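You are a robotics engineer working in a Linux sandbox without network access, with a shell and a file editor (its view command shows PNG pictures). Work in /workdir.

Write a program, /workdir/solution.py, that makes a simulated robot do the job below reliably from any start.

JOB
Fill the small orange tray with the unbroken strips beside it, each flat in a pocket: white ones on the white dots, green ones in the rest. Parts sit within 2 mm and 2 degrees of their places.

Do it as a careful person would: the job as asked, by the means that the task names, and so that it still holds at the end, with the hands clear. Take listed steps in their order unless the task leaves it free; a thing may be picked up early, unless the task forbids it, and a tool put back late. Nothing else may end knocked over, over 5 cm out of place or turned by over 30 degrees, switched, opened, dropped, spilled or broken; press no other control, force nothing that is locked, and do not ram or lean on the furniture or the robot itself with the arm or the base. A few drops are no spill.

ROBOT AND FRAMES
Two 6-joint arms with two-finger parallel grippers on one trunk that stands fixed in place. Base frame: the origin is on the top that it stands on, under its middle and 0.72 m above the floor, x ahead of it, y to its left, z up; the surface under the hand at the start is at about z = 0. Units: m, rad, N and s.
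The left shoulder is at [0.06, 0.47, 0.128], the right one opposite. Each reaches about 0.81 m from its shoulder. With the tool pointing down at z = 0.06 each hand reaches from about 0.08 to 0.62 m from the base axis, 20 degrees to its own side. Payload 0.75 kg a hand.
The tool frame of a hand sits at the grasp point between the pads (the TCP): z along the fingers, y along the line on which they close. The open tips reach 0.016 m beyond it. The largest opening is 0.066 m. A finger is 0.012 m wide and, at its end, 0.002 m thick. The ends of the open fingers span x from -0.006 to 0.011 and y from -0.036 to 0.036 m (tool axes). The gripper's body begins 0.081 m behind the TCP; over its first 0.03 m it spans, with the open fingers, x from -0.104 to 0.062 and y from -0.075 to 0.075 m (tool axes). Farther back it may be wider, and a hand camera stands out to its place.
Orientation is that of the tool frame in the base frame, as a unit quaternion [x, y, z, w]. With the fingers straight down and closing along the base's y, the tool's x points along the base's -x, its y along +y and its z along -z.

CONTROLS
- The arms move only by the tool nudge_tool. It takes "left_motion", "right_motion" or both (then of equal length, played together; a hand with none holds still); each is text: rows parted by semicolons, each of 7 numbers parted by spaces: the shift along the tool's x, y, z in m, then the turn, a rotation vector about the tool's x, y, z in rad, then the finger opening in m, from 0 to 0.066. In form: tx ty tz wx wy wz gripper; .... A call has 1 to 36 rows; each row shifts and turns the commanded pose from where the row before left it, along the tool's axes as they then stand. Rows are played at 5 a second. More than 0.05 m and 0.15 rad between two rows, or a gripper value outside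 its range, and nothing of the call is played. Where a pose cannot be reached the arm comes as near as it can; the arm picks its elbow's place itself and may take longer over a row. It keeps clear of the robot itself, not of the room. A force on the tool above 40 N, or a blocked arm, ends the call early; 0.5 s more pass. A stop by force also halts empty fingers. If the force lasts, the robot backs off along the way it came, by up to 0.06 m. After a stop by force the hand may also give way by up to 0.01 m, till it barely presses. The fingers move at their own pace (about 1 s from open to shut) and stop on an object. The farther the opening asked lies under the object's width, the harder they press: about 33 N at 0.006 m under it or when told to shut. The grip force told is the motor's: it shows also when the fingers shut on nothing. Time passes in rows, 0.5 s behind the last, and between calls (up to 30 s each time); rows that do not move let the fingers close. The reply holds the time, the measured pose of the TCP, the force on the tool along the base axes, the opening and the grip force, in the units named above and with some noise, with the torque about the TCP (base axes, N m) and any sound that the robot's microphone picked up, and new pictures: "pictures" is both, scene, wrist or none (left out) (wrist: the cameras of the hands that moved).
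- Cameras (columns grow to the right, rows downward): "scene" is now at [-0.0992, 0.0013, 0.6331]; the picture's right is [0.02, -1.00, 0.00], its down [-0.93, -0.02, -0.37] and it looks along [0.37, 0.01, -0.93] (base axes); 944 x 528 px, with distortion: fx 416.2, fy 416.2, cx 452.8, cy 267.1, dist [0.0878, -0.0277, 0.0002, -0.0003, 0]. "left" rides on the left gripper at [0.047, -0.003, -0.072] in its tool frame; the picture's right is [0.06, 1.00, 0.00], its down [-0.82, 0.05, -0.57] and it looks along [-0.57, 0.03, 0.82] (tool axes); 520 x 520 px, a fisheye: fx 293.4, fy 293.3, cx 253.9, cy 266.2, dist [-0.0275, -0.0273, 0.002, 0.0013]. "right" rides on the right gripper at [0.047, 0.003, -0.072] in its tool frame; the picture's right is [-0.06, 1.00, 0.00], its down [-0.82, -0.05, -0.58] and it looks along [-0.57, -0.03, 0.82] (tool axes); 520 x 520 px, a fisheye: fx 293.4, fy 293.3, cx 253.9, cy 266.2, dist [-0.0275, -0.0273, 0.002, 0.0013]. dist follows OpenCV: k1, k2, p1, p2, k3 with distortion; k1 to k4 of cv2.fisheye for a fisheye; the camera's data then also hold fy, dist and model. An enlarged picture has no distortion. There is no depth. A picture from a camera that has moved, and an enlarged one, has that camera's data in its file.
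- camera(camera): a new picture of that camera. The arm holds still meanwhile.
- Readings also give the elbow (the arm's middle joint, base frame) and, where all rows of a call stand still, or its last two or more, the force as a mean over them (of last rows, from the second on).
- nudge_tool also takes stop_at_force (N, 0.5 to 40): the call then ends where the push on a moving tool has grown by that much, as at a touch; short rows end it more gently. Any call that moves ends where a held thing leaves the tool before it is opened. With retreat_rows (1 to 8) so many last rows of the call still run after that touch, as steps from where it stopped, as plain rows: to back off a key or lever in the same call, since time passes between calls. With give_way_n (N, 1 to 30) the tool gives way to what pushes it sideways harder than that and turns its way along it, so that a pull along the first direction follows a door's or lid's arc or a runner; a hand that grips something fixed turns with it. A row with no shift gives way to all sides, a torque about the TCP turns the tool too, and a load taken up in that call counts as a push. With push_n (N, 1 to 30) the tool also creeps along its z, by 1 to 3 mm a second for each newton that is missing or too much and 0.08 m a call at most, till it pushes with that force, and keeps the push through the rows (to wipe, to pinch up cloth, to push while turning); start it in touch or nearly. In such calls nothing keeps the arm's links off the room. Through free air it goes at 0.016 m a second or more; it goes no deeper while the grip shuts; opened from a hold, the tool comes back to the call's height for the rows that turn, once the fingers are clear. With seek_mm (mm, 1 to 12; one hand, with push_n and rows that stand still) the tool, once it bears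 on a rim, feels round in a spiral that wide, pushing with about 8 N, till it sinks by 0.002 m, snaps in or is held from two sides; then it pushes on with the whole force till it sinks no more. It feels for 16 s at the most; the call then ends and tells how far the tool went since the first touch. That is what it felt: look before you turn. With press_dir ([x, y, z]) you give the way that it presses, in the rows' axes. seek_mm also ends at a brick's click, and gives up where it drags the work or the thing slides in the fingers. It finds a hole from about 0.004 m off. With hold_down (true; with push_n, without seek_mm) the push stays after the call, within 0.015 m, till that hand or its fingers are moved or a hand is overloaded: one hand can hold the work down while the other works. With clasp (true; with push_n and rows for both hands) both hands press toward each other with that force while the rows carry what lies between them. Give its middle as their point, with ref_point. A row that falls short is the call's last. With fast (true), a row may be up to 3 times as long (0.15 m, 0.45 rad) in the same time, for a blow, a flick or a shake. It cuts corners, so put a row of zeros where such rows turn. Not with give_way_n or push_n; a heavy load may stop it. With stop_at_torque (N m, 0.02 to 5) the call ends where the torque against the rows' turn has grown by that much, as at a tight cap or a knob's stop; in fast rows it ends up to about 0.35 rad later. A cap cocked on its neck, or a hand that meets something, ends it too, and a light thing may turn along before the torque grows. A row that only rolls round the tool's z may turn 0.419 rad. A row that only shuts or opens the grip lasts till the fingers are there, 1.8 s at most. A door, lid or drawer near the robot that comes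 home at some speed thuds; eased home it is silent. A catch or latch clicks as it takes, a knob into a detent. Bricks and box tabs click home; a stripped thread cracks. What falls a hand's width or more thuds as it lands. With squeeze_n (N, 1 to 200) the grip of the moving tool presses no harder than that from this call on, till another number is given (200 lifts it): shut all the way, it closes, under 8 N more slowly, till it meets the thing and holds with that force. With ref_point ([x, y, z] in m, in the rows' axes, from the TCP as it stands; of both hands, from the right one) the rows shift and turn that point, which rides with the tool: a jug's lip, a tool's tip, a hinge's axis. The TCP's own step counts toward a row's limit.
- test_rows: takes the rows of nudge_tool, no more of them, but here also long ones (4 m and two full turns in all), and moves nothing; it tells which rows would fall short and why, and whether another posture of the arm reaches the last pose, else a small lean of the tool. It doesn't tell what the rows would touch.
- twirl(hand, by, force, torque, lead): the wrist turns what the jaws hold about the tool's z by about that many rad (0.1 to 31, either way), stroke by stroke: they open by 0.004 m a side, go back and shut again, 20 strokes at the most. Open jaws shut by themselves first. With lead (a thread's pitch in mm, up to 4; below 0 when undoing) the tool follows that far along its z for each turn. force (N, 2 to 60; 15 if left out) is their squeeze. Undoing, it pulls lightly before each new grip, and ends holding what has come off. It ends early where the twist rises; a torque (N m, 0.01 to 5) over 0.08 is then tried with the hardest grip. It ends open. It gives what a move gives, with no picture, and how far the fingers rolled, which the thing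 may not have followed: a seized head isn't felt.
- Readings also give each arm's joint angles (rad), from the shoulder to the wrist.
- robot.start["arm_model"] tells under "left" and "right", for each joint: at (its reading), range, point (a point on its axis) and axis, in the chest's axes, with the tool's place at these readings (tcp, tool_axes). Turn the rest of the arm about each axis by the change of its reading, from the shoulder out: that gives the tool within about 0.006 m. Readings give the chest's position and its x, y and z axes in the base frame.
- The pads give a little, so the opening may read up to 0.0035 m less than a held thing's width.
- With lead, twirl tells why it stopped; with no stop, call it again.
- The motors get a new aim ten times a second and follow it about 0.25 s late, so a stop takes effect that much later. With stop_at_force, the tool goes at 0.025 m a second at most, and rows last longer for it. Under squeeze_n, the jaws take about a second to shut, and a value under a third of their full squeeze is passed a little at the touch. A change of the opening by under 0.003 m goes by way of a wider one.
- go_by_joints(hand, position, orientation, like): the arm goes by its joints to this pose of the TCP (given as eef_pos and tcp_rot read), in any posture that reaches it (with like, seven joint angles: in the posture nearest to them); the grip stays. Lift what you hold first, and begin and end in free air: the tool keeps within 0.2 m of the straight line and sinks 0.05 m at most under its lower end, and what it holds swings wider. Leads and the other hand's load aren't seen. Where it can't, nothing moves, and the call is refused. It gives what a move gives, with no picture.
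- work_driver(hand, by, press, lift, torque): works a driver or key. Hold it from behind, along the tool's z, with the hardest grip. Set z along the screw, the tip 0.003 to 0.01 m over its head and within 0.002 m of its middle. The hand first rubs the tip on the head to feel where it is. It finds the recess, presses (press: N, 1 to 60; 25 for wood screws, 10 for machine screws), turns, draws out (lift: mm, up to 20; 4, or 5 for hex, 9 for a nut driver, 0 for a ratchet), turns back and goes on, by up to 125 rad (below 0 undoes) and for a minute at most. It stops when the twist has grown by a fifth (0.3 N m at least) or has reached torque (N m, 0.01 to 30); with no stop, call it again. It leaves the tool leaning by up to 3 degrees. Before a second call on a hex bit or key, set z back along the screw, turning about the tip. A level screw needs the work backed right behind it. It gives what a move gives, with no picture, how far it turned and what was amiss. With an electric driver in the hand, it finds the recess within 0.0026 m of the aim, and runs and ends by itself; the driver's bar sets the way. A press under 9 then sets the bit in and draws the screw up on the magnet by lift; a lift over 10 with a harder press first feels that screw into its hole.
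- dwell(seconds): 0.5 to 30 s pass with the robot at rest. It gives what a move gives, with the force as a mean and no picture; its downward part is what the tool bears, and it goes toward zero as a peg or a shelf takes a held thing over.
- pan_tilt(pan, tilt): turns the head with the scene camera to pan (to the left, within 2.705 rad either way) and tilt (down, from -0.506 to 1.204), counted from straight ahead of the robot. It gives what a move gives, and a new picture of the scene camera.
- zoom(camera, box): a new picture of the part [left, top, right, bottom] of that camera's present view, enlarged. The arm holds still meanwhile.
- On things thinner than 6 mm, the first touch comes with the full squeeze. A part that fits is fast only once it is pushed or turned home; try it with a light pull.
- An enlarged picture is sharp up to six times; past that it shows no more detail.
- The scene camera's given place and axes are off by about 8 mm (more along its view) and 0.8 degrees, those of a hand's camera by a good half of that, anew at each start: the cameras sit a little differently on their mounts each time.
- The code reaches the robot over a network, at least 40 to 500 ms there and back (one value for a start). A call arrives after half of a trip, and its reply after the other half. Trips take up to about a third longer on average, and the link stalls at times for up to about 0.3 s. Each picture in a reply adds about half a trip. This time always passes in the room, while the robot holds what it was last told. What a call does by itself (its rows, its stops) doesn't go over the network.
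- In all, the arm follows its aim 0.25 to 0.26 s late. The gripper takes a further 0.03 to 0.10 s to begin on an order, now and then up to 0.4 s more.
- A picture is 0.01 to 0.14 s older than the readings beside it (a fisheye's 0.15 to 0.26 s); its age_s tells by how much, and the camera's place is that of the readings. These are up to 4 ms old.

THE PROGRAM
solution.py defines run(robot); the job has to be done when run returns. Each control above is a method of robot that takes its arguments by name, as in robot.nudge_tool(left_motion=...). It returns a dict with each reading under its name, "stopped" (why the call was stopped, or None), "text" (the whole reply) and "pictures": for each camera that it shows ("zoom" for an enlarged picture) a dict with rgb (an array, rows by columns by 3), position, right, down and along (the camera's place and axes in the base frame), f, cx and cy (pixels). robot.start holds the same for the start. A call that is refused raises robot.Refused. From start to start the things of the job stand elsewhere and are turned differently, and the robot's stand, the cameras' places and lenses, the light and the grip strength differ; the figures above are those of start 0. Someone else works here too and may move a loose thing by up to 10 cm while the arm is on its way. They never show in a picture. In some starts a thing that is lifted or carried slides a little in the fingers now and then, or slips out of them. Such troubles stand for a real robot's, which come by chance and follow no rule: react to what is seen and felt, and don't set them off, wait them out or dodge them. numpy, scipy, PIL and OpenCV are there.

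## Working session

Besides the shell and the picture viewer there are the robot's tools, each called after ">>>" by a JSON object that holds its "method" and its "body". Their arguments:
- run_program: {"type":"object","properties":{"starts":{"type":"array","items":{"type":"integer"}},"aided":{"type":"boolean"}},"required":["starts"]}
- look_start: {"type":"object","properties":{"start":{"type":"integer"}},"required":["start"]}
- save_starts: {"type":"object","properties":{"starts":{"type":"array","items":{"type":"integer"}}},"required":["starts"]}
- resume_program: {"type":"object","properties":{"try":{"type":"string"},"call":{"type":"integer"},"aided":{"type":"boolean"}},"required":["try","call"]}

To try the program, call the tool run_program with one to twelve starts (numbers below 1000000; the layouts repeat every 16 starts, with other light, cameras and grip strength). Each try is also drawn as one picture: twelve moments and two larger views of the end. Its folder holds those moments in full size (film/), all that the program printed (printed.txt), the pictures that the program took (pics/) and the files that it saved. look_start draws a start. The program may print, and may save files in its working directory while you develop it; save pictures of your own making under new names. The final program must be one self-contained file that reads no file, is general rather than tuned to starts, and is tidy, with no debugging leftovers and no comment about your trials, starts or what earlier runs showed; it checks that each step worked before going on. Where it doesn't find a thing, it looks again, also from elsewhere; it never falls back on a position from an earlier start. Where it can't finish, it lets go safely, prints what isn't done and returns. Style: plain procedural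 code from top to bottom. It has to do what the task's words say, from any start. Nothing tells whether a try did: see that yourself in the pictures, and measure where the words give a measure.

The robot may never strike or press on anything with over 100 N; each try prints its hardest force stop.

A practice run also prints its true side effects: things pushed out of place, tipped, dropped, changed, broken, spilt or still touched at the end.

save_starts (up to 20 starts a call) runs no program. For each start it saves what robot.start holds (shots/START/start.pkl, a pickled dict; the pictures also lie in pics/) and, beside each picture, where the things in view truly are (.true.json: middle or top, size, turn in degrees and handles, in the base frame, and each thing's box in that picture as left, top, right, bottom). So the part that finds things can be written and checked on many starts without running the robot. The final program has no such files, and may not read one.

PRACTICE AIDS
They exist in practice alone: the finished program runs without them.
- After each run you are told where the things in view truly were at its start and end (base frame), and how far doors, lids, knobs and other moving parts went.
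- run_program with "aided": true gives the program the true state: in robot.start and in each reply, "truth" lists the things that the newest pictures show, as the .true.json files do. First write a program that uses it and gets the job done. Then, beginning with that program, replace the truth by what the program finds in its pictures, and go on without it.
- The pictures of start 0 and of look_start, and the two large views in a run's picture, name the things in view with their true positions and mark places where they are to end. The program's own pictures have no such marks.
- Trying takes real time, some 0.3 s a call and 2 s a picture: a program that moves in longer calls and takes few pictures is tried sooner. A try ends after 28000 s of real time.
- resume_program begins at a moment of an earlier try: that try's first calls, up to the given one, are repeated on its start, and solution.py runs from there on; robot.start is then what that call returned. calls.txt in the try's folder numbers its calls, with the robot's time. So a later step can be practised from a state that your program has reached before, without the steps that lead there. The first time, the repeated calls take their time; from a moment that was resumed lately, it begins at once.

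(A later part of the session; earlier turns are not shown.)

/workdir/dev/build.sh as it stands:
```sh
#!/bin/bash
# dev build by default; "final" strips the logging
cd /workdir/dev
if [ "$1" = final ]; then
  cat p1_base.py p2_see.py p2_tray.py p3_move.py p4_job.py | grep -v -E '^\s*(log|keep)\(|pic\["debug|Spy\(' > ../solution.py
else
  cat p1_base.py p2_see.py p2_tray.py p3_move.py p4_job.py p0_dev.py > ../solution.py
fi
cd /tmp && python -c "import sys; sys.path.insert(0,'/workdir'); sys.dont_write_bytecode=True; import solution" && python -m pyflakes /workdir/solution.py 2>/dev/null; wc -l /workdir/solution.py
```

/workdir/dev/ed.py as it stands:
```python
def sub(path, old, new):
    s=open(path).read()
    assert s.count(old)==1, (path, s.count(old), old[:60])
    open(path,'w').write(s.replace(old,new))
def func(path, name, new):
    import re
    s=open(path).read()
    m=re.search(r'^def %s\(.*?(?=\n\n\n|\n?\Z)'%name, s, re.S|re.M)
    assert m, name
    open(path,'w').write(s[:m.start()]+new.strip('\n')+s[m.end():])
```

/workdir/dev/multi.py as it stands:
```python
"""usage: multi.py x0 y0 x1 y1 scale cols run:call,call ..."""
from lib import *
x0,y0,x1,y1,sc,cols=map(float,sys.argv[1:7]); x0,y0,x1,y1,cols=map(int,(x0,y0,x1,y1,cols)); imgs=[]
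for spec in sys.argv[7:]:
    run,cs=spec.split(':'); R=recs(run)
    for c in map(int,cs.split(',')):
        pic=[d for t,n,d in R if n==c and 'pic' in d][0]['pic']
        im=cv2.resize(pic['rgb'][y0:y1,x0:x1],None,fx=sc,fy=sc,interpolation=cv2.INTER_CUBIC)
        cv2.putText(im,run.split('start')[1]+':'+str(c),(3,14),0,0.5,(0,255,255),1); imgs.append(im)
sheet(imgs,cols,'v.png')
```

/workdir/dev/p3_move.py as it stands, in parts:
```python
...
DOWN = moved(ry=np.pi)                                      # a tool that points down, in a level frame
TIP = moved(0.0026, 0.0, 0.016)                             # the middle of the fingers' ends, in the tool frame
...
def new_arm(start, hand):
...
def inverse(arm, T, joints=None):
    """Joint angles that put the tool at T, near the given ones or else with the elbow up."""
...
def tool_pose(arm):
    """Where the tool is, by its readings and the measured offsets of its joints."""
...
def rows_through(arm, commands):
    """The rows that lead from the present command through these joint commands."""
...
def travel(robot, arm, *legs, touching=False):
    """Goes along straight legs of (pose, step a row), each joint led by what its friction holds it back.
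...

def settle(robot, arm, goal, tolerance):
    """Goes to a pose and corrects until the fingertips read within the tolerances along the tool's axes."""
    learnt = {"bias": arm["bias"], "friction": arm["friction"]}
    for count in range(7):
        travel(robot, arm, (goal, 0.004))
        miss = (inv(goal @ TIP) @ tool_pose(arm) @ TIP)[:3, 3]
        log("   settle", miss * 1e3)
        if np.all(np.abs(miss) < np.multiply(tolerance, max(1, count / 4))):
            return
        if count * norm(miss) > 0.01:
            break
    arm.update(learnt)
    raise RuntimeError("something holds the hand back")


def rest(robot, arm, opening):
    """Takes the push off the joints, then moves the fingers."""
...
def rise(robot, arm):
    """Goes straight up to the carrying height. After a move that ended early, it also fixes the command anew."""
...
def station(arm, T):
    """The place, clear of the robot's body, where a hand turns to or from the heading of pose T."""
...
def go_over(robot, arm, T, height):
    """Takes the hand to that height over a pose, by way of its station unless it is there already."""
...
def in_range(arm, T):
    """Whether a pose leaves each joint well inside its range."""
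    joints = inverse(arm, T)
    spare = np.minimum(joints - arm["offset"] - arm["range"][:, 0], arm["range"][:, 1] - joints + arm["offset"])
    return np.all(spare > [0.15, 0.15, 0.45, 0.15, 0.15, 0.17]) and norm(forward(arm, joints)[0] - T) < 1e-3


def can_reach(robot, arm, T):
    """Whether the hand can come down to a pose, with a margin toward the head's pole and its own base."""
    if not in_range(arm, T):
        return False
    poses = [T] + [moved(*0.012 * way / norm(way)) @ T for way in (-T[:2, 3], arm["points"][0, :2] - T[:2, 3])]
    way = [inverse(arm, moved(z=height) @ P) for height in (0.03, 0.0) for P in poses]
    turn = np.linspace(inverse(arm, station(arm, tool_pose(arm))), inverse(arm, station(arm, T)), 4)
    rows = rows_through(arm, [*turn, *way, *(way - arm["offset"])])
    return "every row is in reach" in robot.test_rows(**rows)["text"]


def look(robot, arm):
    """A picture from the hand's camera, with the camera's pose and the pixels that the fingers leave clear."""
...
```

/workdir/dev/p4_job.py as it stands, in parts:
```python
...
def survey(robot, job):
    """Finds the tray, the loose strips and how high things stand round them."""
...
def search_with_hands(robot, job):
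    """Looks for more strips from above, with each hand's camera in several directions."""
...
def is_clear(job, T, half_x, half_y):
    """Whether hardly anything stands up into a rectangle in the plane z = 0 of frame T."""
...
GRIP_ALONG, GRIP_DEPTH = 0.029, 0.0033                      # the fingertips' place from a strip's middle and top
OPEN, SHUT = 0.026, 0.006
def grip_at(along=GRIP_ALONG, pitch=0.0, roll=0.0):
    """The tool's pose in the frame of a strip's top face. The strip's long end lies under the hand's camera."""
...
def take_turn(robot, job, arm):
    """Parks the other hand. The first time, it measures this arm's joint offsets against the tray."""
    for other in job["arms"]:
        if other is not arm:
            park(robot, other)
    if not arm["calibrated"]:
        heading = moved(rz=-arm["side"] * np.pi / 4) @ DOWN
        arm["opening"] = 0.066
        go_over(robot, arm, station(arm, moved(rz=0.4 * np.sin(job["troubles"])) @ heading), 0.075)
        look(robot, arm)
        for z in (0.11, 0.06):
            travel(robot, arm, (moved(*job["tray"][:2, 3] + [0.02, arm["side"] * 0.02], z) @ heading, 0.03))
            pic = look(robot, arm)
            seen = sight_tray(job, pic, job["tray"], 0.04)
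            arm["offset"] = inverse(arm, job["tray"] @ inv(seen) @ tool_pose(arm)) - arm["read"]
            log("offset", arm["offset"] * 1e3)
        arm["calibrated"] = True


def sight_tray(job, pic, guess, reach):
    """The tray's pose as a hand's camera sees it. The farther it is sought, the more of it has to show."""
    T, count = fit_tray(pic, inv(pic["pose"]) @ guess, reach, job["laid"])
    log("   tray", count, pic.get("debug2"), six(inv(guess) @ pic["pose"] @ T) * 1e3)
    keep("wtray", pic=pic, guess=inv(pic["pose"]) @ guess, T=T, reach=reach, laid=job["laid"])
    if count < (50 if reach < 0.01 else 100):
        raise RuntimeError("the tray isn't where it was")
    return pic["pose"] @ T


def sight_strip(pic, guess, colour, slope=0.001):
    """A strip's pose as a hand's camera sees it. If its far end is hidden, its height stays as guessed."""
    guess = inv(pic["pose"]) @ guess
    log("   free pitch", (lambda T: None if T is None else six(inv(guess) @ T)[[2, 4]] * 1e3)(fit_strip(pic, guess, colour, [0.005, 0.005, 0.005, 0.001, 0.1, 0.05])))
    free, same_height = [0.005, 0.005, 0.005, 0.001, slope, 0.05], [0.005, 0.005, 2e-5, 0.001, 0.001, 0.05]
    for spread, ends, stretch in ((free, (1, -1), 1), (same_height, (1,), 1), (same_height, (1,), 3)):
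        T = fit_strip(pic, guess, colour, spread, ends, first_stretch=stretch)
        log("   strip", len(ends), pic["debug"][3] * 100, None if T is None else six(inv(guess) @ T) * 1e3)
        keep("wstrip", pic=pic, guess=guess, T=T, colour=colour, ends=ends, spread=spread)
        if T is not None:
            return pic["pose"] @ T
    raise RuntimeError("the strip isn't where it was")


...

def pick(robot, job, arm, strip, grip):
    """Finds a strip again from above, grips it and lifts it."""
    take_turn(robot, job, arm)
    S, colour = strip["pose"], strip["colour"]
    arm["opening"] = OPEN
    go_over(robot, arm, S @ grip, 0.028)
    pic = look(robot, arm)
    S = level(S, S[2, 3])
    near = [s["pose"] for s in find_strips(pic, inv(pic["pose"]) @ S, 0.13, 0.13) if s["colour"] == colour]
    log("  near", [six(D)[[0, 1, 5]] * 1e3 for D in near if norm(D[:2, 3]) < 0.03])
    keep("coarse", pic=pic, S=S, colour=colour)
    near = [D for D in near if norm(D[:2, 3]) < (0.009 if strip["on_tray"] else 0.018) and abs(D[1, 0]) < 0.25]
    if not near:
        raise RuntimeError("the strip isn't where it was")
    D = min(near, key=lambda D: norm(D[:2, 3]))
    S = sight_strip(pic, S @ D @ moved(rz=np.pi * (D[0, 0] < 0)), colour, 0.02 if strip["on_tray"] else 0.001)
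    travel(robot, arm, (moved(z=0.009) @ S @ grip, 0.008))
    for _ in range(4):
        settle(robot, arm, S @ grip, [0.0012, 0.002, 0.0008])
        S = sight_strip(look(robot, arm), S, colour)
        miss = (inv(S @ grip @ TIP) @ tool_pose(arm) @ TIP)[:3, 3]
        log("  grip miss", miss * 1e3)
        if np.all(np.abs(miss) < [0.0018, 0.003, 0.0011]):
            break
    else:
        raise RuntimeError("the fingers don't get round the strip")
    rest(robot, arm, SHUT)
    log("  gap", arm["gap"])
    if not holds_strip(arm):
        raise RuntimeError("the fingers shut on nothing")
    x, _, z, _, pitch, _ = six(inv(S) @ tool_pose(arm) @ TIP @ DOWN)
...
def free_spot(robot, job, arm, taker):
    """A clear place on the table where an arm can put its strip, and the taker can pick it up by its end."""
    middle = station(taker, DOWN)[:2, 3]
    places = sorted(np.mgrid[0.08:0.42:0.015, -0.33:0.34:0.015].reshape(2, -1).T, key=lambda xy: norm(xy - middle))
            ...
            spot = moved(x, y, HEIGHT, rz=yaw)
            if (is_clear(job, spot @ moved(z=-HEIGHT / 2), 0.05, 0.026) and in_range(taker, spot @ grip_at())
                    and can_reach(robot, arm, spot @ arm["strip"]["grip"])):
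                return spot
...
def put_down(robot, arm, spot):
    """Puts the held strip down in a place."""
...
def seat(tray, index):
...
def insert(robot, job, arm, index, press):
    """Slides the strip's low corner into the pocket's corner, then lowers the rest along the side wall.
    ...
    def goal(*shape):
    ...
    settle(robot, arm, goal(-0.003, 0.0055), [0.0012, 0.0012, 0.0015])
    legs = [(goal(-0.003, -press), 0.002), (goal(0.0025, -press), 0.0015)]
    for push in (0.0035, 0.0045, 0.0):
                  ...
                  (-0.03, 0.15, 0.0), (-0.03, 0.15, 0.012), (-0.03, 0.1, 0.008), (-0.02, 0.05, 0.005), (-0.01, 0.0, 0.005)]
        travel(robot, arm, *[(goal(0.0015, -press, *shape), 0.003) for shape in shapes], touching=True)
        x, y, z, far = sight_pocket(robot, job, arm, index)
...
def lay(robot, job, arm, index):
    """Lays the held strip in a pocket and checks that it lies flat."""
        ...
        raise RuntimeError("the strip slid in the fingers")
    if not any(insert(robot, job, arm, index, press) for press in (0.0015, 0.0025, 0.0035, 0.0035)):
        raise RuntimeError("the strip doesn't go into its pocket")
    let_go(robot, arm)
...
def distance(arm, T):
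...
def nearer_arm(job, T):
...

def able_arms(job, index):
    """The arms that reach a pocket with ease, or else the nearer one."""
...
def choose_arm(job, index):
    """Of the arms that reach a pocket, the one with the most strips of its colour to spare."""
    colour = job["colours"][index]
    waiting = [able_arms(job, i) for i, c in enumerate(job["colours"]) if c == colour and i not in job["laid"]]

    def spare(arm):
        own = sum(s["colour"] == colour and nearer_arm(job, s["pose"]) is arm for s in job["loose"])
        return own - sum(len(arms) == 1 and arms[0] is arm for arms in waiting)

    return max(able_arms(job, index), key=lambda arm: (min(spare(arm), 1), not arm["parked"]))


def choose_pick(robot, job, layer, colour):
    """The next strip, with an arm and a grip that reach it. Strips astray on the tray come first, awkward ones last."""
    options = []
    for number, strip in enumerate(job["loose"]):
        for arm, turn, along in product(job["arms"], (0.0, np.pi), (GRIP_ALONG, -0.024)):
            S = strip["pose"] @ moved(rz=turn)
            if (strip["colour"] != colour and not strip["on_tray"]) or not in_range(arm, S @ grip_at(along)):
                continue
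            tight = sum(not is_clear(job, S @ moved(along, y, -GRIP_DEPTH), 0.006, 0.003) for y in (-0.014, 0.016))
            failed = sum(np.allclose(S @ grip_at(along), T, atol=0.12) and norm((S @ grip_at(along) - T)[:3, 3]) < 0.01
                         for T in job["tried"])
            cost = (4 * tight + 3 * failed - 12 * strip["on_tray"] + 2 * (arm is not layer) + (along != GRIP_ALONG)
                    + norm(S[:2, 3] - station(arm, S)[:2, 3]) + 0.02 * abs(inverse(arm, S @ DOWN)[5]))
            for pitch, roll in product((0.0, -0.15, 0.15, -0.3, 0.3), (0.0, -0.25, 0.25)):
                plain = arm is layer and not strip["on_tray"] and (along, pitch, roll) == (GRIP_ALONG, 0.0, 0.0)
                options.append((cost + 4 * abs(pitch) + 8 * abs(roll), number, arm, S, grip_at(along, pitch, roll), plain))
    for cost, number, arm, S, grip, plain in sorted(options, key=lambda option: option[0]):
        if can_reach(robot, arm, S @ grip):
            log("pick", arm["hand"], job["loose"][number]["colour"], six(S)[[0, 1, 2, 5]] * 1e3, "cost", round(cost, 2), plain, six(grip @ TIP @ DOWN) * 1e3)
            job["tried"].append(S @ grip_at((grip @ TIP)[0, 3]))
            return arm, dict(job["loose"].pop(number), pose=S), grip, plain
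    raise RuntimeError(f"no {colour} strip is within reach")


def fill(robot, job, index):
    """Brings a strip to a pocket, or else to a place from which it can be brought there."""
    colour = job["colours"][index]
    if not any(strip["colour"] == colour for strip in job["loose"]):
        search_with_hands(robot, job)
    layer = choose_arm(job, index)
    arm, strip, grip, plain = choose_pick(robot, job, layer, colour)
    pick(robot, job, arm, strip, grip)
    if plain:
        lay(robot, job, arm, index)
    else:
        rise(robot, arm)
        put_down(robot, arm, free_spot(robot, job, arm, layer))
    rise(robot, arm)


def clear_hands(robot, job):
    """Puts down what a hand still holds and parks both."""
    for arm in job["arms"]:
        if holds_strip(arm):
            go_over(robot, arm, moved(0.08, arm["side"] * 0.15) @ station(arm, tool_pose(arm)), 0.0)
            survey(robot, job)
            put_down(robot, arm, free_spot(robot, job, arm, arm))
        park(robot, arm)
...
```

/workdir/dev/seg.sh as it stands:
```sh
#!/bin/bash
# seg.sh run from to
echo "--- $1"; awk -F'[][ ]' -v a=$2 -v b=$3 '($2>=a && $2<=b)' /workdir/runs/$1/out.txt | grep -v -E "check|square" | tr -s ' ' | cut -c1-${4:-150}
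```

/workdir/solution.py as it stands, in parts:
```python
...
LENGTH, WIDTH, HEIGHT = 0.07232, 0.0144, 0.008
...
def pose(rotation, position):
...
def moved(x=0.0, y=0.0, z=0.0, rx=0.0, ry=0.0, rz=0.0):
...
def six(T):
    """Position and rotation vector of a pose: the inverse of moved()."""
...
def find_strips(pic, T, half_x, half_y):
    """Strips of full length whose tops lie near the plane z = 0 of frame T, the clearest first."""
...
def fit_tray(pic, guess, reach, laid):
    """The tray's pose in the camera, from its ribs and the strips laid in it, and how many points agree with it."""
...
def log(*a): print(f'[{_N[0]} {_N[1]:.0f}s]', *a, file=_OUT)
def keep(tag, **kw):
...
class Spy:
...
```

View /workdir/runs/016_start0/film.png

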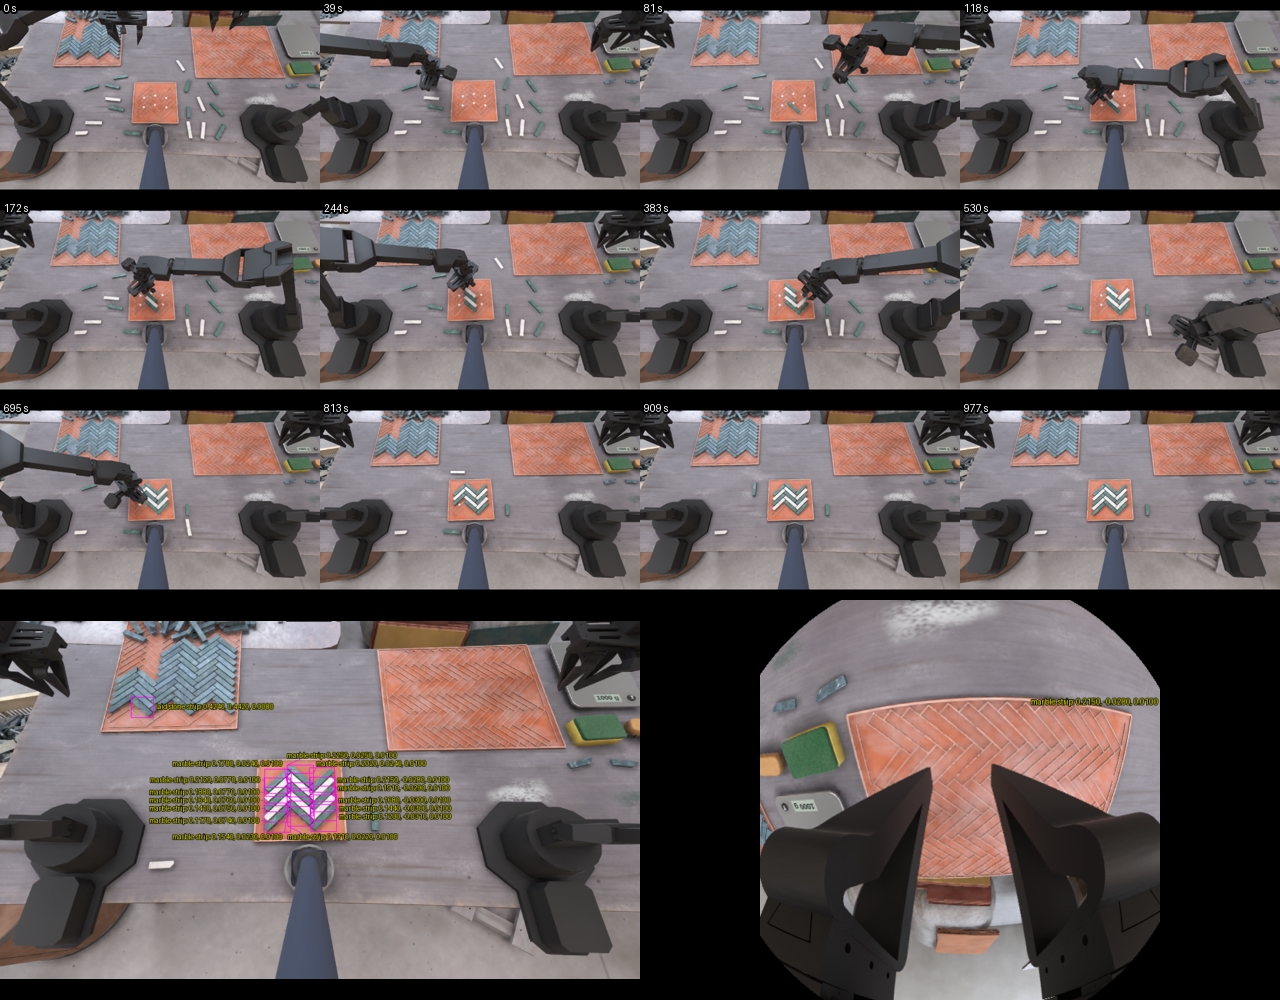

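```bash
cd /workdir/dev && python - <<'E'
from ed import *
func('p3_move.py','settle','''
def settle(robot, arm, goal, tolerance):
    """Goes to a pose and corrects until the fingertips read within the tolerances along the tool's axes."""
    learnt, heights = {"bias": arm["bias"], "friction": arm["friction"]}, []
    for slack in (1, 1, 1, 1.2, 1.4, 1.6, 1.8, 2):
        travel(robot, arm, (goal, 0.004))
        miss = (inv(goal @ TIP) @ tool_pose(arm) @ TIP)[:3, 3]
        log("   settle", miss * 1e3)
        if np.all(np.abs(miss) < slack * np.array(tolerance)):
            return
        heights.append(-miss[2])
        if len(heights) > 2 and min(heights[-3:]) > 0.0015 and np.ptp(heights[-3:]) < 0.0005:
            break
    arm.update(learnt)
    raise RuntimeError("something holds the hand back")
''')
sub('p3_move.py','[0.15, 0.15, 0.45, 0.15, 0.15, 0.17]','0.17')
func('p3_move.py','can_reach','''
def way_out(arm, T):
    """The level direction from the nearer of the head's pole and the arm's base to a pose."""
    way = min(T[:2, 3], T[:2, 3] - arm["points"][0, :2], key=norm)
    return way / norm(way)


def can_reach(robot, arm, T, margin=0.012):
    """Whether the hand can come down to a pose, with a margin toward the robot's body."""
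    if not in_range(arm, T):
        return False
    way = [inverse(arm, moved(*inward * way_out(arm, T), height) @ T) for height in (0.03, 0.0) for inward in (0.0, -margin)]
    turn = np.linspace(inverse(arm, station(arm, tool_pose(arm))), inverse(arm, station(arm, T)), 4)
    rows = rows_through(arm, [*turn, *way, *(way - arm["offset"])])
    return "every row is in reach" in robot.test_rows(**rows)["text"]
''')
func('p4_job.py','sight_tray','''
def sight_tray(job, pic, guess, reach):
    """The tray's pose as a hand's camera sees it. Its pattern repeats, so the fit near the guess always competes."""
    fits = [fit_tray(pic, inv(pic["pose"]) @ guess, each, job["laid"]) for each in {0.008, reach}]
    T, count = max(fits, key=lambda fit: fit[1])
    log("   tray", count, [f[1] for f in fits], six(inv(guess) @ pic["pose"] @ T) * 1e3)
    keep("wtray", pic=pic, guess=inv(pic["pose"]) @ guess, T=T, reach=reach, laid=job["laid"])
    if count < (100 if reach > 0.008 else 55):
        raise RuntimeError("the tray isn't where it was")
    return pic["pose"] @ T
''')
sub('p4_job.py','If its far end is hidden, its height stays as guessed.','If an end doesn\'t show, its height stays as guessed.')
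sub('p4_job.py','''    free, same_height = [0.005, 0.005, 0.005, 0.001, slope, 0.05], [0.005, 0.005, 2e-5, 0.001, 0.001, 0.05]
    for spread, ends, stretch in ((free, (1, -1), 1), (same_height, (1,), 1), (same_height, (1,), 3)):
''','''    for ends, stretch in (((1, -1), 1), ((1,), 1), ((-1,), 1), ((1,), 3)):
        spread = [0.005, 0.005, 0.005, 0.001, slope, 0.05] if len(ends) == 2 else [0.005, 0.005, 2e-5, 0.001, 0.001, 0.05]
''')
s=open('p4_job.py').read()
a=s.index('def pick('); b=s.index('    travel(robot, arm, (moved(z=0.009)')
s=s[:a]+'''def find_again(robot, arm, strip):
    """The pose of a strip that the head camera saw, as the hand's camera sees it from above."""
    pic, S = look(robot, arm), strip["pose"]
    near = [s["pose"] for s in find_strips(pic, inv(pic["pose"]) @ S, 0.13, 0.13) if s["colour"] == strip["colour"]]
    log("  near", [six(D)[[0, 1, 5]] * 1e3 for D in near if norm(D[:2, 3]) < 0.04])
    keep("coarse", pic=pic, S=S, colour=strip["colour"])
    near = [D for D in near if norm(D[:2, 3]) < (0.009 if strip["on_tray"] else 0.028) and abs(D[1, 0]) < 0.25]
    if not near:
        raise RuntimeError("the strip isn't where it was")
    D = min(near, key=lambda D: norm(D[:2, 3]))
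    return sight_strip(pic, S @ D @ moved(rz=np.pi * (D[0, 0] < 0)), strip["colour"], 0.02 if strip["on_tray"] else 0.001)


def rake_out(robot, job, arm, strip):
    """Pushes a strip that lies too near the robot's body outward, with the fingertips leaning in behind it."""
    take_turn(robot, job, arm)
    out = moved(*strip["pose"][:3, 3], rz=np.arctan2(*way_out(arm, strip["pose"])[::-1]))
    rakes = [grip_at(-0.022, lean) for lean in (0.15, 0.3, 0.45)]
    rake = next((T for margin in (0.012, 0.0) for T in rakes if can_reach(robot, arm, out @ T, margin)), None)
    if rake is None:
        raise RuntimeError(f"no {strip['colour']} strip is within reach")
    log("rake", six(out) * 1e3, six(rake @ TIP @ DOWN) * 1e3)
    arm["opening"] = 0.012
    go_over(robot, arm, out @ moved(0.05) @ rake, 0.028)
    out[:3, 3] = find_again(robot, arm, strip)[:3, 3]
    travel(robot, arm, (moved(z=0.015) @ out @ rake, 0.008))
    settle(robot, arm, out @ rake, [0.002, 0.003, 0.0012])
    travel(robot, arm, (out @ moved(0.045) @ rake, 0.004), touching=True)


def pick(robot, job, arm, strip, grip):
    """Finds a strip again from above, grips it and lifts it."""
    take_turn(robot, job, arm)
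    arm["opening"] = OPEN
    go_over(robot, arm, strip["pose"] @ grip, 0.028)
    S, colour = find_again(robot, arm, strip), strip["colour"]
'''+s[b:]
open('p4_job.py','w').write(s)
sub('p4_job.py','[0.0018, 0.003, 0.0011]','[0.002, 0.003, 0.0012]')
sub('p4_job.py','goal(0.0015, -press, *shape)','goal(0.002, -press, *shape)')
sub('p4_job.py','''    if not any(insert(robot, job, arm, index, press) for press in (0.0015, 0.0025, 0.0035, 0.0035)):
''','''    press = np.interp(distance(arm, tool_pose(arm)), [0.38, 0.52], [0.0015, 0.003])       # a stretched arm is softer
    if not any(insert(robot, job, arm, index, press + more) for more in (0.0, 0.001, 0.0015, 0.002, 0.002)):
''')
sub('p4_job.py','''legs = [(goal(-0.003, -press), 0.002), (goal(0.0025, -press), 0.0015)]''','''legs = [(goal(inward, -press), 0.0015) for inward in (-0.003, -0.003, 0.0025)]''')
func('p4_job.py','choose_pick','''
def choose_pick(robot, job, layer, colour):
    """The next strip, with an arm and a grip that reach it, or None. Strips astray on the tray come first, awkward ones last."""
    options = []
    for number, strip in enumerate(job["loose"]):
        arms = able_arms(job, strip["pose"]) if strip["colour"] == colour or strip["on_tray"] else []
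        for arm, turn, along in product(arms, (0.0, np.pi), (GRIP_ALONG, -0.024)):
            S = strip["pose"] @ moved(rz=turn)
            tight = sum(not is_clear(job, S @ moved(along, y, -GRIP_DEPTH), 0.006, 0.003) for y in (-0.014, 0.016))
            failed = sum(np.allclose(S @ grip_at(along), T, atol=0.12) and norm((S @ grip_at(along) - T)[:3, 3]) < 0.01
                         for T in job["tried"])
            cost = (4 * tight + 3 * failed - 12 * strip["on_tray"] + 2 * (arm is not layer) + (along != GRIP_ALONG)
                    + norm(S[:2, 3] - station(arm, S)[:2, 3]) + 0.02 * abs(inverse(arm, S @ DOWN)[5]))
            out_x, out_y = way_out(arm, S @ moved(along)) @ S[:2, :2]
            for lean, margin in product((0.0, 0.15, 0.3, 0.5), (0.012, 0.005)) if failed < 2 else []:
                pitch, roll = np.clip(lean * out_x, -0.4, 0.4), np.clip(-lean * out_y, -0.18, 0.18)
                plain = arm is layer and not strip["on_tray"] and (along, lean) == (GRIP_ALONG, 0.0)
                options.append((cost + 4 * lean + 4 * abs(roll) - 400 * margin, number, arm, S, grip_at(along, pitch, roll), margin, plain))
    for cost, number, arm, S, grip, margin, plain in sorted(options, key=lambda option: option[0]):
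        if can_reach(robot, arm, S @ grip, margin):
            log("pick", arm["hand"], job["loose"][number]["colour"], six(S)[[0, 1, 2, 5]] * 1e3, "cost", round(cost + 4.8, 2), plain, six(grip @ TIP @ DOWN) * 1e3, margin)
            job["tried"].append(S @ grip_at((grip @ TIP)[0, 3]))
            return arm, dict(job["loose"].pop(number), pose=S), grip, plain
    return None
''')
func('p4_job.py','able_arms','''
def able_arms(job, T):
    """The arms that reach a pose with ease, or else the nearer one."""
    return [arm for arm in job["arms"] if distance(arm, T) < 0.535] or [nearer_arm(job, T)]
''')
sub('p4_job.py','''    waiting = [able_arms(job, i) for i, c in enumerate(job["colours"]) if c == colour and i not in job["laid"]]
''','''    waiting = {i: able_arms(job, seat(job["tray"], i) @ grip_at())
               for i, other in enumerate(job["colours"]) if other == colour and i not in job["laid"]}
''')
sub('p4_job.py','for arms in waiting)','for arms in waiting.values())')
sub('p4_job.py','max(able_arms(job, index), key','max(waiting[index], key')
func('p4_job.py','fill','''
def fill(robot, job, index):
    """Brings a strip to a pocket, or else to a place from which it can be brought there."""
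    colour = job["colours"][index]
    if not any(strip["colour"] == colour for strip in job["loose"]):
        search_with_hands(robot, job)
    layer = choose_arm(job, index)
    choice = choose_pick(robot, job, layer, colour)
    if choice is None:
        strip = next((s for s in job["loose"] if s["colour"] == colour and not s["on_tray"]), None)
        if strip is None:
            raise RuntimeError(f"no {colour} strip can be had")
        rake_out(robot, job, nearer_arm(job, strip["pose"]), strip)
        return
    arm, strip, grip, plain = choice
    pick(robot, job, arm, strip, grip)
    if plain:
        lay(robot, job, arm, index)
    else:
        rise(robot, arm)
        put_down(robot, arm, free_spot(robot, job, arm, layer))
    rise(robot, arm)
''')
sub('p4_job.py','''            if (is_clear(job, spot @ moved(z=-HEIGHT / 2), 0.05, 0.026) and in_range(taker, spot @ grip_at())
                    and can_reach(''','''            if (distance(taker, spot) > 0.22 and is_clear(job, spot @ moved(z=-HEIGHT / 2), 0.05, 0.026)
                    and in_range(taker, spot @ grip_at()) and can_reach(''')
E
cat > awk_run.py <<'E'


def run(robot):
    robot = Spy(robot)
    job = {"arms": [new_arm(robot.start, hand) for hand in ("left", "right")], "laid": {}, "tried": [], "troubles": 0}
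    for k in range(9):
        try:
            clear_hands(robot, job)
            survey(robot, job)
            if k == 0:
                for arm in job["arms"]: take_turn(robot, job, arm)
            job["loose"] = [s for s in job["loose"] if distance(nearer_arm(job, s["pose"]), s["pose"]) < 0.18 + 0.03 * (k > 0) * (s["pose"][1, 3] < 0) or norm(s["pose"][:2, 3]) < 0.125]
            if not job["loose"]: break
            log("=== pocket", k, 0)
            strip = job["loose"][0]; layer = nearer_arm(job, strip["pose"]); job["loose"] = [strip]
            choice = choose_pick(robot, job, layer, strip["colour"])
            if choice is None:
                rake_out(robot, job, layer, strip)
                continue
            arm, strip, grip, plain = choice
            pick(robot, job, arm, strip, grip)
            rise(robot, arm)
            put_down(robot, arm, free_spot(robot, job, arm, layer))
        except (RuntimeError, robot.Refused) as trouble:
            log("TROUBLE", trouble)
E
./build.sh; cat awk_run.py >> ../solution.py
```

```text
1079 /workdir/solution.py
```

>>> {"method": "run_program", "body": {"starts": [1,4,9,10,14,13], "aided": true}}

```text
start 1: the program ran to its end; ended at 240 s after 104 calls; force stops 0; side effects: none; picture: runs/018_start1/film.png
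truly, at the start (base frame, m): marble strip middle [0.134, 0.182, 0.004], turned -92.0 degrees; marble strip middle [0.222, 0.185, 0.004], turned -75.0 degrees; marble strip middle [0.352, -0.02, 0.004], turned 25.0 degrees; marble strip middle [0.229, -0.145, 0.004], turned -18.0 degrees; marble strip middle [0.155, -0.29, 0.004], turned 0.0 degrees; marble strip middle [0.245, -0.202, 0.004], turned 5.0 degrees; marble strip middle [0.019, -0.132, 0.004], turned 2.0 degrees; marble strip middle [-0.036, 0.142, 0.004], turned -92.0 degrees; marble strip middle [0.066, 0.24, 0.004], turned -82.0 degrees; marble strip middle [0.017, 0.231, 0.004], turned -76.0 degrees; marble strip middle [0.105, 0.341, 0.004], turned -101.0 degrees; marble strip middle [0.112, -0.239, 0.004], turned -11.0 degrees; marble strip middle [0.039, -0.297, 0.004], turned 11.0 degrees; marble strip middle [-0.001, -0.217, 0.004], turned -2.0 degrees; marble strip middle [0.262, 0.27, 0.004], turned -89.0 degrees; small pattern tray middle [0.165, 0.005, 0.004], turned -89.0 degrees
truly, at the end (base frame, m): marble strip middle [0.134, 0.182, 0.004], turned -92.0 degrees; marble strip middle [0.222, 0.185, 0.004], turned -75.0 degrees; marble strip middle [0.352, -0.02, 0.004], turned 25.0 degrees; marble strip middle [0.229, -0.145, 0.004], turned -18.0 degrees; marble strip middle [0.248, -0.247, 0.004], turned 179.0 degrees; marble strip middle [0.245, -0.202, 0.004], turned 5.0 degrees; marble strip middle [0.019, -0.132, 0.004], turned 2.0 degrees; marble strip middle [-0.036, 0.142, 0.004], turned -92.0 degrees; marble strip middle [0.066, 0.24, 0.004], turned -82.0 degrees; marble strip middle [0.017, 0.231, 0.004], turned -76.0 degrees; marble strip middle [0.175, 0.202, 0.004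], turned 91.0 degrees; marble strip middle [0.112, -0.239, 0.004], turned -11.0 degrees; marble strip middle [0.184, -0.202, 0.004], turned -89.0 degrees; marble strip middle [-0.001, -0.217, 0.004], turned -2.0 degrees; marble strip middle [0.262, 0.27, 0.004], turned -89.0 degrees; laid stone strip middle [0.424, 0.442, 0.008], turned 48.0 degrees

start 4: the program ran to its end; ended at 137 s after 72 calls; force stops 0; side effects: none; picture: runs/018_start4/film.png
truly, at the start (base frame, m): marble strip middle [0.127, 0.206, 0.004], turned -74.0 degrees; marble strip middle [0.274, 0.186, 0.004], turned -120.0 degrees; marble strip middle [0.237, -0.143, 0.004], turned 10.0 degrees; marble strip middle [0.24, -0.208, 0.004], turned -4.0 degrees; marble strip middle [0.174, -0.302, 0.004], turned 11.0 degrees; marble strip middle [0.233, -0.249, 0.004], turned -1.0 degrees; marble strip middle [0.008, -0.14, 0.004], turned -2.0 degrees; marble strip middle [0.06, 0.175, 0.004], turned -108.0 degrees; marble strip middle [0.065, 0.339, 0.004], turned -114.0 degrees; marble strip middle [0.009, 0.153, 0.004], turned -81.0 degrees; marble strip middle [0.25, 0.327, 0.004], turned -101.0 degrees; marble strip middle [0.13, -0.22, 0.004], turned 11.0 degrees; marble strip middle [0.078, -0.287, 0.004], turned 2.0 degrees; marble strip middle [0.041, -0.245, 0.004], turned -18.0 degrees; marble strip middle [0.224, 0.234, 0.004], turned -90.0 degrees; empty tray middle [0.472, -0.402, 0.003], turned 1.0 degrees
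truly, at the end (base frame, m): marble strip middle [0.127, 0.206, 0.004], turned -74.0 degrees; marble strip middle [0.282, 0.177, 0.004], turned -120.0 degrees; marble strip middle [0.237, -0.143, 0.004], turned 10.0 degrees; marble strip middle [0.24, -0.208, 0.004], turned -4.0 degrees; marble strip middle [0.174, -0.302, 0.004], turned 11.0 degrees; marble strip middle [0.233, -0.249, 0.004], turned -1.0 degrees; marble strip middle [0.008, -0.14, 0.004], turned -2.0 degrees; marble strip middle [0.06, 0.175, 0.004], turned -108.0 degrees; marble strip middle [0.205, 0.18, 0.004], turned 135.0 degrees; marble strip middle [0.009, 0.153, 0.004], turned -81.0 degrees; marble strip middle [0.25, 0.327, 0.004], turned -101.0 degrees; marble strip middle [0.13, -0.22, 0.004], turned 11.0 degrees; marble strip middle [0.112, -0.185, 0.004], turned 0.0 degrees; marble strip middle [0.041, -0.245, 0.004], turned -18.0 degrees; marble strip middle [0.224, 0.234, 0.004], turned -89.0 degrees; laid stone strip middle [0.424, 0.442, 0.008], turned 48.0 degrees

start 9: the program ran to its end; ended at 262 s after 170 calls; force stops 0; side effects: none; picture: runs/018_start9/film.png
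truly, at the start (base frame, m): marble strip middle [0.019, 0.1, 0.004], turned -80.0 degrees; marble strip middle [0.109, 0.194, 0.004], turned -82.0 degrees; marble strip middle [0.233, -0.151, 0.004], turned -28.0 degrees; marble strip middle [0.35, -0.081, 0.004], turned -13.0 degrees; marble strip middle [0.144, -0.269, 0.004], turned 4.0 degrees; marble strip middle [0.239, -0.215, 0.004], turned 13.0 degrees; marble strip middle [0.008, -0.117, 0.004], turned -7.0 degrees; marble strip middle [0.179, 0.185, 0.004], turned -121.0 degrees; marble strip middle [0.072, 0.344, 0.004], turned -82.0 degrees; marble strip middle [0.038, 0.191, 0.004], turned -79.0 degrees; marble strip middle [0.239, 0.316, 0.004], turned -60.0 degrees; marble strip middle [0.128, -0.195, 0.004], turned -18.0 degrees; marble strip middle [0.014, -0.275, 0.004], turned 16.0 degrees; marble strip middle [0.035, -0.202, 0.004], turned -17.0 degrees; marble strip middle [0.165, 0.269, 0.004], turned -58.0 degrees; small pattern tray middle [0.165, 0.005, 0.004], turned -89.0 degrees
truly, at the end (base frame, m): marble strip middle [0.235, 0.197, 0.004], turned 46.0 degrees; marble strip middle [0.109, 0.194, 0.004], turned -82.0 degrees; marble strip middle [0.233, -0.151, 0.004], turned -28.0 degrees; marble strip middle [0.35, -0.081, 0.004], turned -13.0 degrees; marble strip middle [0.144, -0.269, 0.004], turned 4.0 degrees; marble strip middle [0.239, -0.215, 0.004], turned 13.0 degrees; marble strip middle [0.245, -0.262, 0.004], turned -180.0 degrees; marble strip middle [0.179, 0.185, 0.004], turned -121.0 degrees; marble strip middle [0.072, 0.344, 0.004], turned -82.0 degrees; marble strip middle [0.038, 0.191, 0.004], turned -79.0 degrees; marble strip middle [0.239, 0.316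, 0.004], turned -60.0 degrees; marble strip middle [0.128, -0.195, 0.004], turned -18.0 degrees; marble strip middle [0.303, -0.143, 0.004], turned 135.0 degrees; marble strip middle [0.035, -0.202, 0.004], turned -17.0 degrees; marble strip middle [0.165, 0.269, 0.004], turned -58.0 degrees; laid stone strip middle [0.424, 0.442, 0.008], turned 48.0 degrees

start 10: the program ran to its end; ended at 112 s after 85 calls; force stops 0; side effects: none; picture: runs/018_start10/film.png
truly, at the start (base frame, m): marble strip middle [0.118, 0.196, 0.004], turned -73.0 degrees; marble strip middle [0.288, 0.185, 0.004], turned -62.0 degrees; marble strip middle [0.361, -0.043, 0.004], turned -6.0 degrees; marble strip middle [0.308, -0.139, 0.004], turned -25.0 degrees; marble strip middle [0.143, -0.28, 0.004], turned 9.0 degrees; marble strip middle [0.203, -0.154, 0.004], turned -24.0 degrees; marble strip middle [0.028, -0.145, 0.004], turned -13.0 degrees; marble strip middle [0.167, 0.165, 0.004], turned -89.0 degrees; marble strip middle [0.054, 0.231, 0.004], turned -90.0 degrees; marble strip middle [0.014, 0.161, 0.004], turned -85.0 degrees; marble strip middle [0.231, 0.324, 0.004], turned -93.0 degrees; marble strip middle [0.17, -0.221, 0.004], turned -14.0 degrees; marble strip middle [0.134, -0.331, 0.004], turned -23.0 degrees; marble strip middle [0.042, -0.239, 0.004], turned 34.0 degrees; marble strip middle [0.201, 0.22, 0.004], turned -88.0 degrees; small pattern tray middle [0.165, 0.005, 0.004], turned -89.0 degrees
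truly, at the end (base frame, m): marble strip middle [0.118, 0.196, 0.004], turned -73.0 degrees; marble strip middle [0.288, 0.185, 0.004], turned -62.0 degrees; marble strip middle [0.361, -0.043, 0.004], turned -6.0 degrees; marble strip middle [0.308, -0.139, 0.004], turned -25.0 degrees; marble strip middle [0.143, -0.271, 0.004], turned -4.0 degrees; marble strip middle [0.203, -0.154, 0.004], turned -24.0 degrees; marble strip middle [0.028, -0.145, 0.004], turned -13.0 degrees; marble strip middle [0.167, 0.165, 0.004], turned -89.0 degrees; marble strip middle [0.054, 0.231, 0.004], turned -90.0 degrees; marble strip middle [0.014, 0.161, 0.004], turned -85.0 degrees; marble strip middle [0.231, 0.324, 0.004], turned -93.0 degrees; marble strip middle [0.17, -0.221, 0.004], turned -14.0 degrees; marble strip middle [0.254, -0.189, 0.004], turned 46.0 degrees; marble strip middle [0.042, -0.239, 0.004], turned 34.0 degrees; marble strip middle [0.201, 0.22, 0.004], turned -88.0 degrees; laid stone strip middle [0.424, 0.442, 0.008], turned 48.0 degrees

start 14: the program ran to its end; ended at 270 s after 231 calls; force stops 0; side effects: none; picture: runs/018_start14/film.png
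truly, at the start (base frame, m): marble strip middle [0.121, 0.182, 0.004], turned -77.0 degrees; marble strip middle [0.277, 0.203, 0.004], turned -101.0 degrees; marble strip middle [0.331, -0.022, 0.004], turned -3.0 degrees; marble strip middle [0.342, -0.127, 0.004], turned -36.0 degrees; marble strip middle [0.219, -0.22, 0.004], turned -3.0 degrees; marble strip middle [0.16, -0.295, 0.004], turned -23.0 degrees; marble strip middle [0.007, -0.139, 0.004], turned -10.0 degrees; marble strip middle [-0.021, 0.123, 0.004], turned -87.0 degrees; marble strip middle [-0.029, 0.277, 0.004], turned -85.0 degrees; marble strip middle [0.008, 0.211, 0.004], turned -91.0 degrees; marble strip middle [0.217, 0.201, 0.004], turned -104.0 degrees; marble strip middle [0.129, -0.238, 0.004], turned 5.0 degrees; marble strip middle [0.059, -0.32, 0.004], turned -1.0 degrees; marble strip middle [0.015, -0.2, 0.004], turned 17.0 degrees; marble strip middle [0.262, 0.329, 0.004], turned -90.0 degrees; small pattern tray middle [0.165, 0.005, 0.004], turned -89.0 degrees
truly, at the end (base frame, m): marble strip middle [0.121, 0.182, 0.004], turned -77.0 degrees; marble strip middle [0.277, 0.203, 0.004], turned -101.0 degrees; marble strip middle [0.331, -0.022, 0.004], turned -3.0 degrees; marble strip middle [0.342, -0.127, 0.004], turned -36.0 degrees; marble strip middle [0.219, -0.22, 0.004], turned -3.0 degrees; marble strip middle [0.212, -0.185, 0.004], turned -180.0 degrees; marble strip middle [0.007, -0.139, 0.004], turned -10.0 degrees; marble strip middle [-0.021, 0.123, 0.004], turned -87.0 degrees; marble strip middle [-0.029, 0.277, 0.004], turned -85.0 degrees; marble strip middle [0.008, 0.211, 0.004], turned -91.0 degrees; marble strip middle [0.217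, 0.201, 0.004], turned -104.0 degrees; marble strip middle [0.129, -0.238, 0.004], turned 5.0 degrees; marble strip middle [0.214, -0.14, 0.004], turned -180.0 degrees; marble strip middle [0.015, -0.2, 0.004], turned 17.0 degrees; marble strip middle [0.262, 0.329, 0.004], turned -90.0 degrees; laid stone strip middle [0.424, 0.442, 0.008], turned 48.0 degrees

start 13: the program ran to its end; ended at 162 s after 91 calls; force stops 0; side effects: none; picture: runs/018_start13/film.png
truly, at the start (base frame, m): marble strip middle [0.244, 0.209, 0.004], turned -69.0 degrees; marble strip middle [0.178, 0.176, 0.004], turned -82.0 degrees; marble strip middle [0.3, -0.144, 0.004], turned -30.0 degrees; marble strip middle [0.208, -0.145, 0.004], turned 11.0 degrees; marble strip middle [0.098, -0.292, 0.004], turned 10.0 degrees; marble strip middle [0.215, -0.263, 0.004], turned 24.0 degrees; marble strip middle [0.0, -0.142, 0.004], turned -1.0 degrees; marble strip middle [0.082, 0.166, 0.004], turned -105.0 degrees; marble strip middle [0.089, 0.329, 0.004], turned -88.0 degrees; marble strip middle [0.028, 0.094, 0.004], turned -90.0 degrees; marble strip middle [0.018, 0.233, 0.004], turned -97.0 degrees; marble strip middle [0.124, -0.201, 0.004], turned 13.0 degrees; marble strip middle [0.052, -0.243, 0.004], turned -4.0 degrees; marble strip middle [-0.004, -0.192, 0.004], turned -9.0 degrees; marble strip middle [0.209, 0.336, 0.004], turned -99.0 degrees; small pattern tray middle [0.165, 0.005, 0.004], turned -89.0 degrees
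truly, at the end (base frame, m): marble strip middle [0.244, 0.209, 0.004], turned -69.0 degrees; marble strip middle [0.178, 0.176, 0.004], turned -82.0 degrees; marble strip middle [0.3, -0.144, 0.004], turned -30.0 degrees; marble strip middle [0.208, -0.145, 0.004], turned 11.0 degrees; marble strip middle [0.221, -0.195, 0.004], turned -1.0 degrees; marble strip middle [0.215, -0.263, 0.004], turned 24.0 degrees; marble strip middle [0.0, -0.142, 0.004], turned -1.0 degrees; marble strip middle [0.082, 0.166, 0.004], turned -105.0 degrees; marble strip middle [0.251, 0.15, 0.004], turned 0.0 degrees; marble strip middle [0.298, 0.209, 0.004], turned -91.0 degrees; marble strip middle [0.018, 0.233, 0.004], turned -97.0 degrees; marble strip middle [0.124, -0.201, 0.004], turned 13.0 degrees; marble strip middle [0.052, -0.243, 0.004], turned -4.0 degrees; marble strip middle [-0.004, -0.192, 0.004], turned -9.0 degrees; marble strip middle [0.209, 0.336, 0.004], turned -99.0 degrees; laid stone strip middle [0.424, 0.442, 0.008], turned 48.0 degrees
```

```bash
cd /workdir/runs; for s in 1 4 9 10 14 13; do echo "--- $s"; grep -E " pick |rake|TROUBLE|REPLY" 018_start$s/out.txt | tr -s ' ' | cut -c1-175 | head -14; done
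```

```text
--- 1
[23 45s] pick right green [ 40.7 -301.4 8. 157.1] cost 1.43 False [ 29. 0. -3.3 -146.7 31.3 0. ] 0.012
[28 60s] TROUBLE the strip isn't where it was
[34 70s] pick right green [ 40.7 -301.4 8. -2984.5] cost 0.24 True [29. 0. -3.3 0. -0. 0. ] 0.012
[56 125s] pick right green [ 156.7 -295.4 8. 0. ] cost 0.14 True [29. 0. -3.3 0. -0. 0. ] 0.012
[83 183s] pick left green [ 118.7 336.6 8. -1780.2] cost 5.09 False [ 29. 0. -3.3 -75. 129.9 0. ] 0.012
--- 4
[22 38s] pick left white [ 87.2 339. 8. -1989.7] cost 2.0 False [ 29. 0. -3.3 -148. 260.9 0. ] 0.012
[50 97s] pick right green [ 93.2 -287. 8. 52.4] cost 0.19 True [29. 0. -3.3 0. -0. 0. ] 0.012
--- 9
[19 40s] pick right white [ 11.8 -124. 8. 3036.9] cost 0.24 True [29. 0. -3.3 0. -0. 0. ] 0.012
[42 87s] pick right green [ 17.8 -282. 8. 261.8] cost 0.25 True [29. 0. -3.3 0. -0. 0. ] 0.012
[67 135s] pick left green [ 23.8 94. 8. -1413.7] cost 2.02 False [ -24. 0. -3.3 -48. -142.1 0. ] 0.012
[88 181s] pick left white [ 77.8 338. 8. -1361.4] cost 0.21 True [29. 0. -3.3 0. -0. 0. ] 0.012
[93 198s] TROUBLE the strip isn't where it was
[99 209s] pick left white [ 77.8 338. 8. -1361.4] cost 3.21 True [29. 0. -3.3 0. -0. 0. ] 0.012
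[101 221s] TROUBLE the strip isn't where it was
[119 230s] TROUBLE no white strip is within reach
[136 238s] TROUBLE no white strip is within reach
[153 247s] TROUBLE no white strip is within reach
[170 255s] TROUBLE no white strip is within reach
--- 10
[52 39s] rake [ 137.2 -335.1 8. 0. 0. 1051.6] [-22. 0. -3.3 0. 300. 0. ]
[65 70s] pick right green [ 157.2 -301.1 8. -366.5] cost 0.16 True [29. 0. -3.3 0. -0. 0. ] 0.012
--- 14
[54 37s] rake [ 55.7 -314.3 8. 0. 0. 1598.7] [-22. 0. -3.3 0. 150. 0. ]
[57 49s] REPLY nudge_tool None ["right hand out of reach, approached as far as the arm can: row 7 (row 7: the arm would meet the robot's body; short by 0.005 m and 0.0 rad)"]
[57 49s] TROUBLE a move ended early
[64 60s] pick right green [ 157.7 -290.3 8. -418.9] cost 0.15 True [29. 0. -3.3 0. -0. 0. ] 0.012
[94 106s] pick right green [ 55.7 -314.3 8. -52.4] cost 2.16 False [ 29. 0. -3.3 -180. 31.8 0. ] 0.012
[96 116s] TROUBLE the strip isn't where it was
[119 122s] pick right green [ 55.7 -314.3 8. 3089.2] cost 4.96 False [ 29. 0. -3.3 180. 77.5 -0. ] 0.005
[124 142s] REPLY nudge_tool None ["right hand out of reach, approached as far as the arm can: row 3 (row 3: the arm would meet the robot's body; short by 0.004 m and 0.0 rad)"
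[124 142s] TROUBLE a move ended early
[144 156s] pick right green [ 55.7 -314.3 8. -52.4] cost 5.16 False [ 29. 0. -3.3 -180. 31.8 0. ] 0.012
[146 166s] TROUBLE the strip isn't where it was
[165 172s] pick right green [ 55.7 -314.3 8. 3089.2] cost 5.23 False [-24. 0. -3.3 149.6 -11.1 -0. ] 0.005
[208 220s] pick right green [ 55.7 -318.3 8. 3089.2] cost 8.24 False [-24. 0. -3.3 149.5 -11.6 -0. ] 0.005
--- 13
[19 38s] pick left white [ 77.8 331.8 8. -1518.4] cost 0.2 True [29. 0. -3.3 0. -0. 0. ] 0.012
[48 82s] pick left green [ 19.8 93.8 8. -1570.8] cost 2.62 False [ -24. 0. -3.3 -49.6 -295.9 0. ] 0.012
[69 124s] pick right green [ 93.8 -292.2 8. 209.4] cost 0.19 True [29. 0. -3.3 0. -0. 0. ] 0.012
```

```bash
cd /workdir/dev; ./seg.sh 018_start1 28 28; ./seg.sh 018_start9 93 93;  ./seg.sh 018_start9 101 101; ./seg.sh 018_start14 96 96; ./seg.sh 018_start14 166 190 | grep -v -E "settle|free"; grep "put down" ../runs/018_start4/out.txt; python multi.py 60 0 460 420 1.1 3 018_start1:28 018_start9:93 018_start14:96 && cp v.png v1.png
```

```text
--- 018_start1
[28 60s] free pitch [ 3.3 117.2]
[28 60s] strip 2 [ 95.5 20.5 100. 100. ] None
[28 60s] strip 1 [ 95.5 18.2 100. ] None
[28 60s] strip 1 [ 97.7 11.4 100. ] None
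[28 60s] strip 1 [ 22.7 54.5 100. ] None
[28 60s] TROUBLE the strip isn't where it was
--- 018_start9
[93 198s] free pitch None
[93 198s] strip 2 [ 68.2 75. 100. 0. ] None
[93 198s] strip 1 [ 29.5 11.4 100. ] None
[93 198s] strip 1 [29.5 11.4 0. ] None
[93 198s] strip 1 [ 29.5 11.4 100. ] None
[93 198s] TROUBLE the strip isn't where it was
--- 018_start9
[101 221s] near [array([ 4. , 2. , 3036.9])]
[101 221s] free pitch None
[101 221s] strip 2 [ 81.8 79.5 100. 0. ] None
[101 221s] strip 1 [ 18.2 63.6 100. ] None
[101 221s] strip 1 [11.4 72.7 0. ] None
[101 221s] strip 1 [ 18.2 61.4 100. ] None
[101 221s] TROUBLE the strip isn't where it was
--- 018_start14
[96 116s] near [array([10. , -2. , 52.4])]
[96 116s] free pitch [ 5.8 110.1]
[96 116s] strip 2 [100. 15.9 100. 100. ] None
[96 116s] strip 1 [100. 9.1 100. ] None
[96 116s] strip 1 [100. 9.1 100. ] None
[96 116s] strip 1 [100. 9.1 100. ] None
[96 116s] TROUBLE the strip isn't where it was
--- 018_start14
[168 188s] near [array([-6. , 2. , 52.4])]
[168 188s] strip 2 [100. 100. 100. 91.7] [ -3.3 -0. 4.2 -0. -0.3 -32.6]
[171 193s] strip 2 [ 75. 97.7 50. 100. ] [-1.8 -0.3 -0.2 -0.1 -0.9 0.2]
[171 193s] grip miss [-1.6 0.1 -0.7]
[173 195s] gap 0.007
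[176 198s] put down [ 215. -135. 8. 0. 0. 0.]
[186 220s] tray 419
[187 220s] survey [165.5 9.9 10. ] 0 laid gwgwggwgwggwgwg [('w', 128.0, -234.0, 1.0), ('w', 14.0, -194.0, 1.0), ('w', 6.0, -134.0, 1.0), ('w', -26.0, 
[187 220s] === pocket 6 0
[38 70s] put down [ 215.   180.     8.     0.     0.  2356.2]
[62 118s] put down [ 125. -180.    8.    0.    0.    0.]
```

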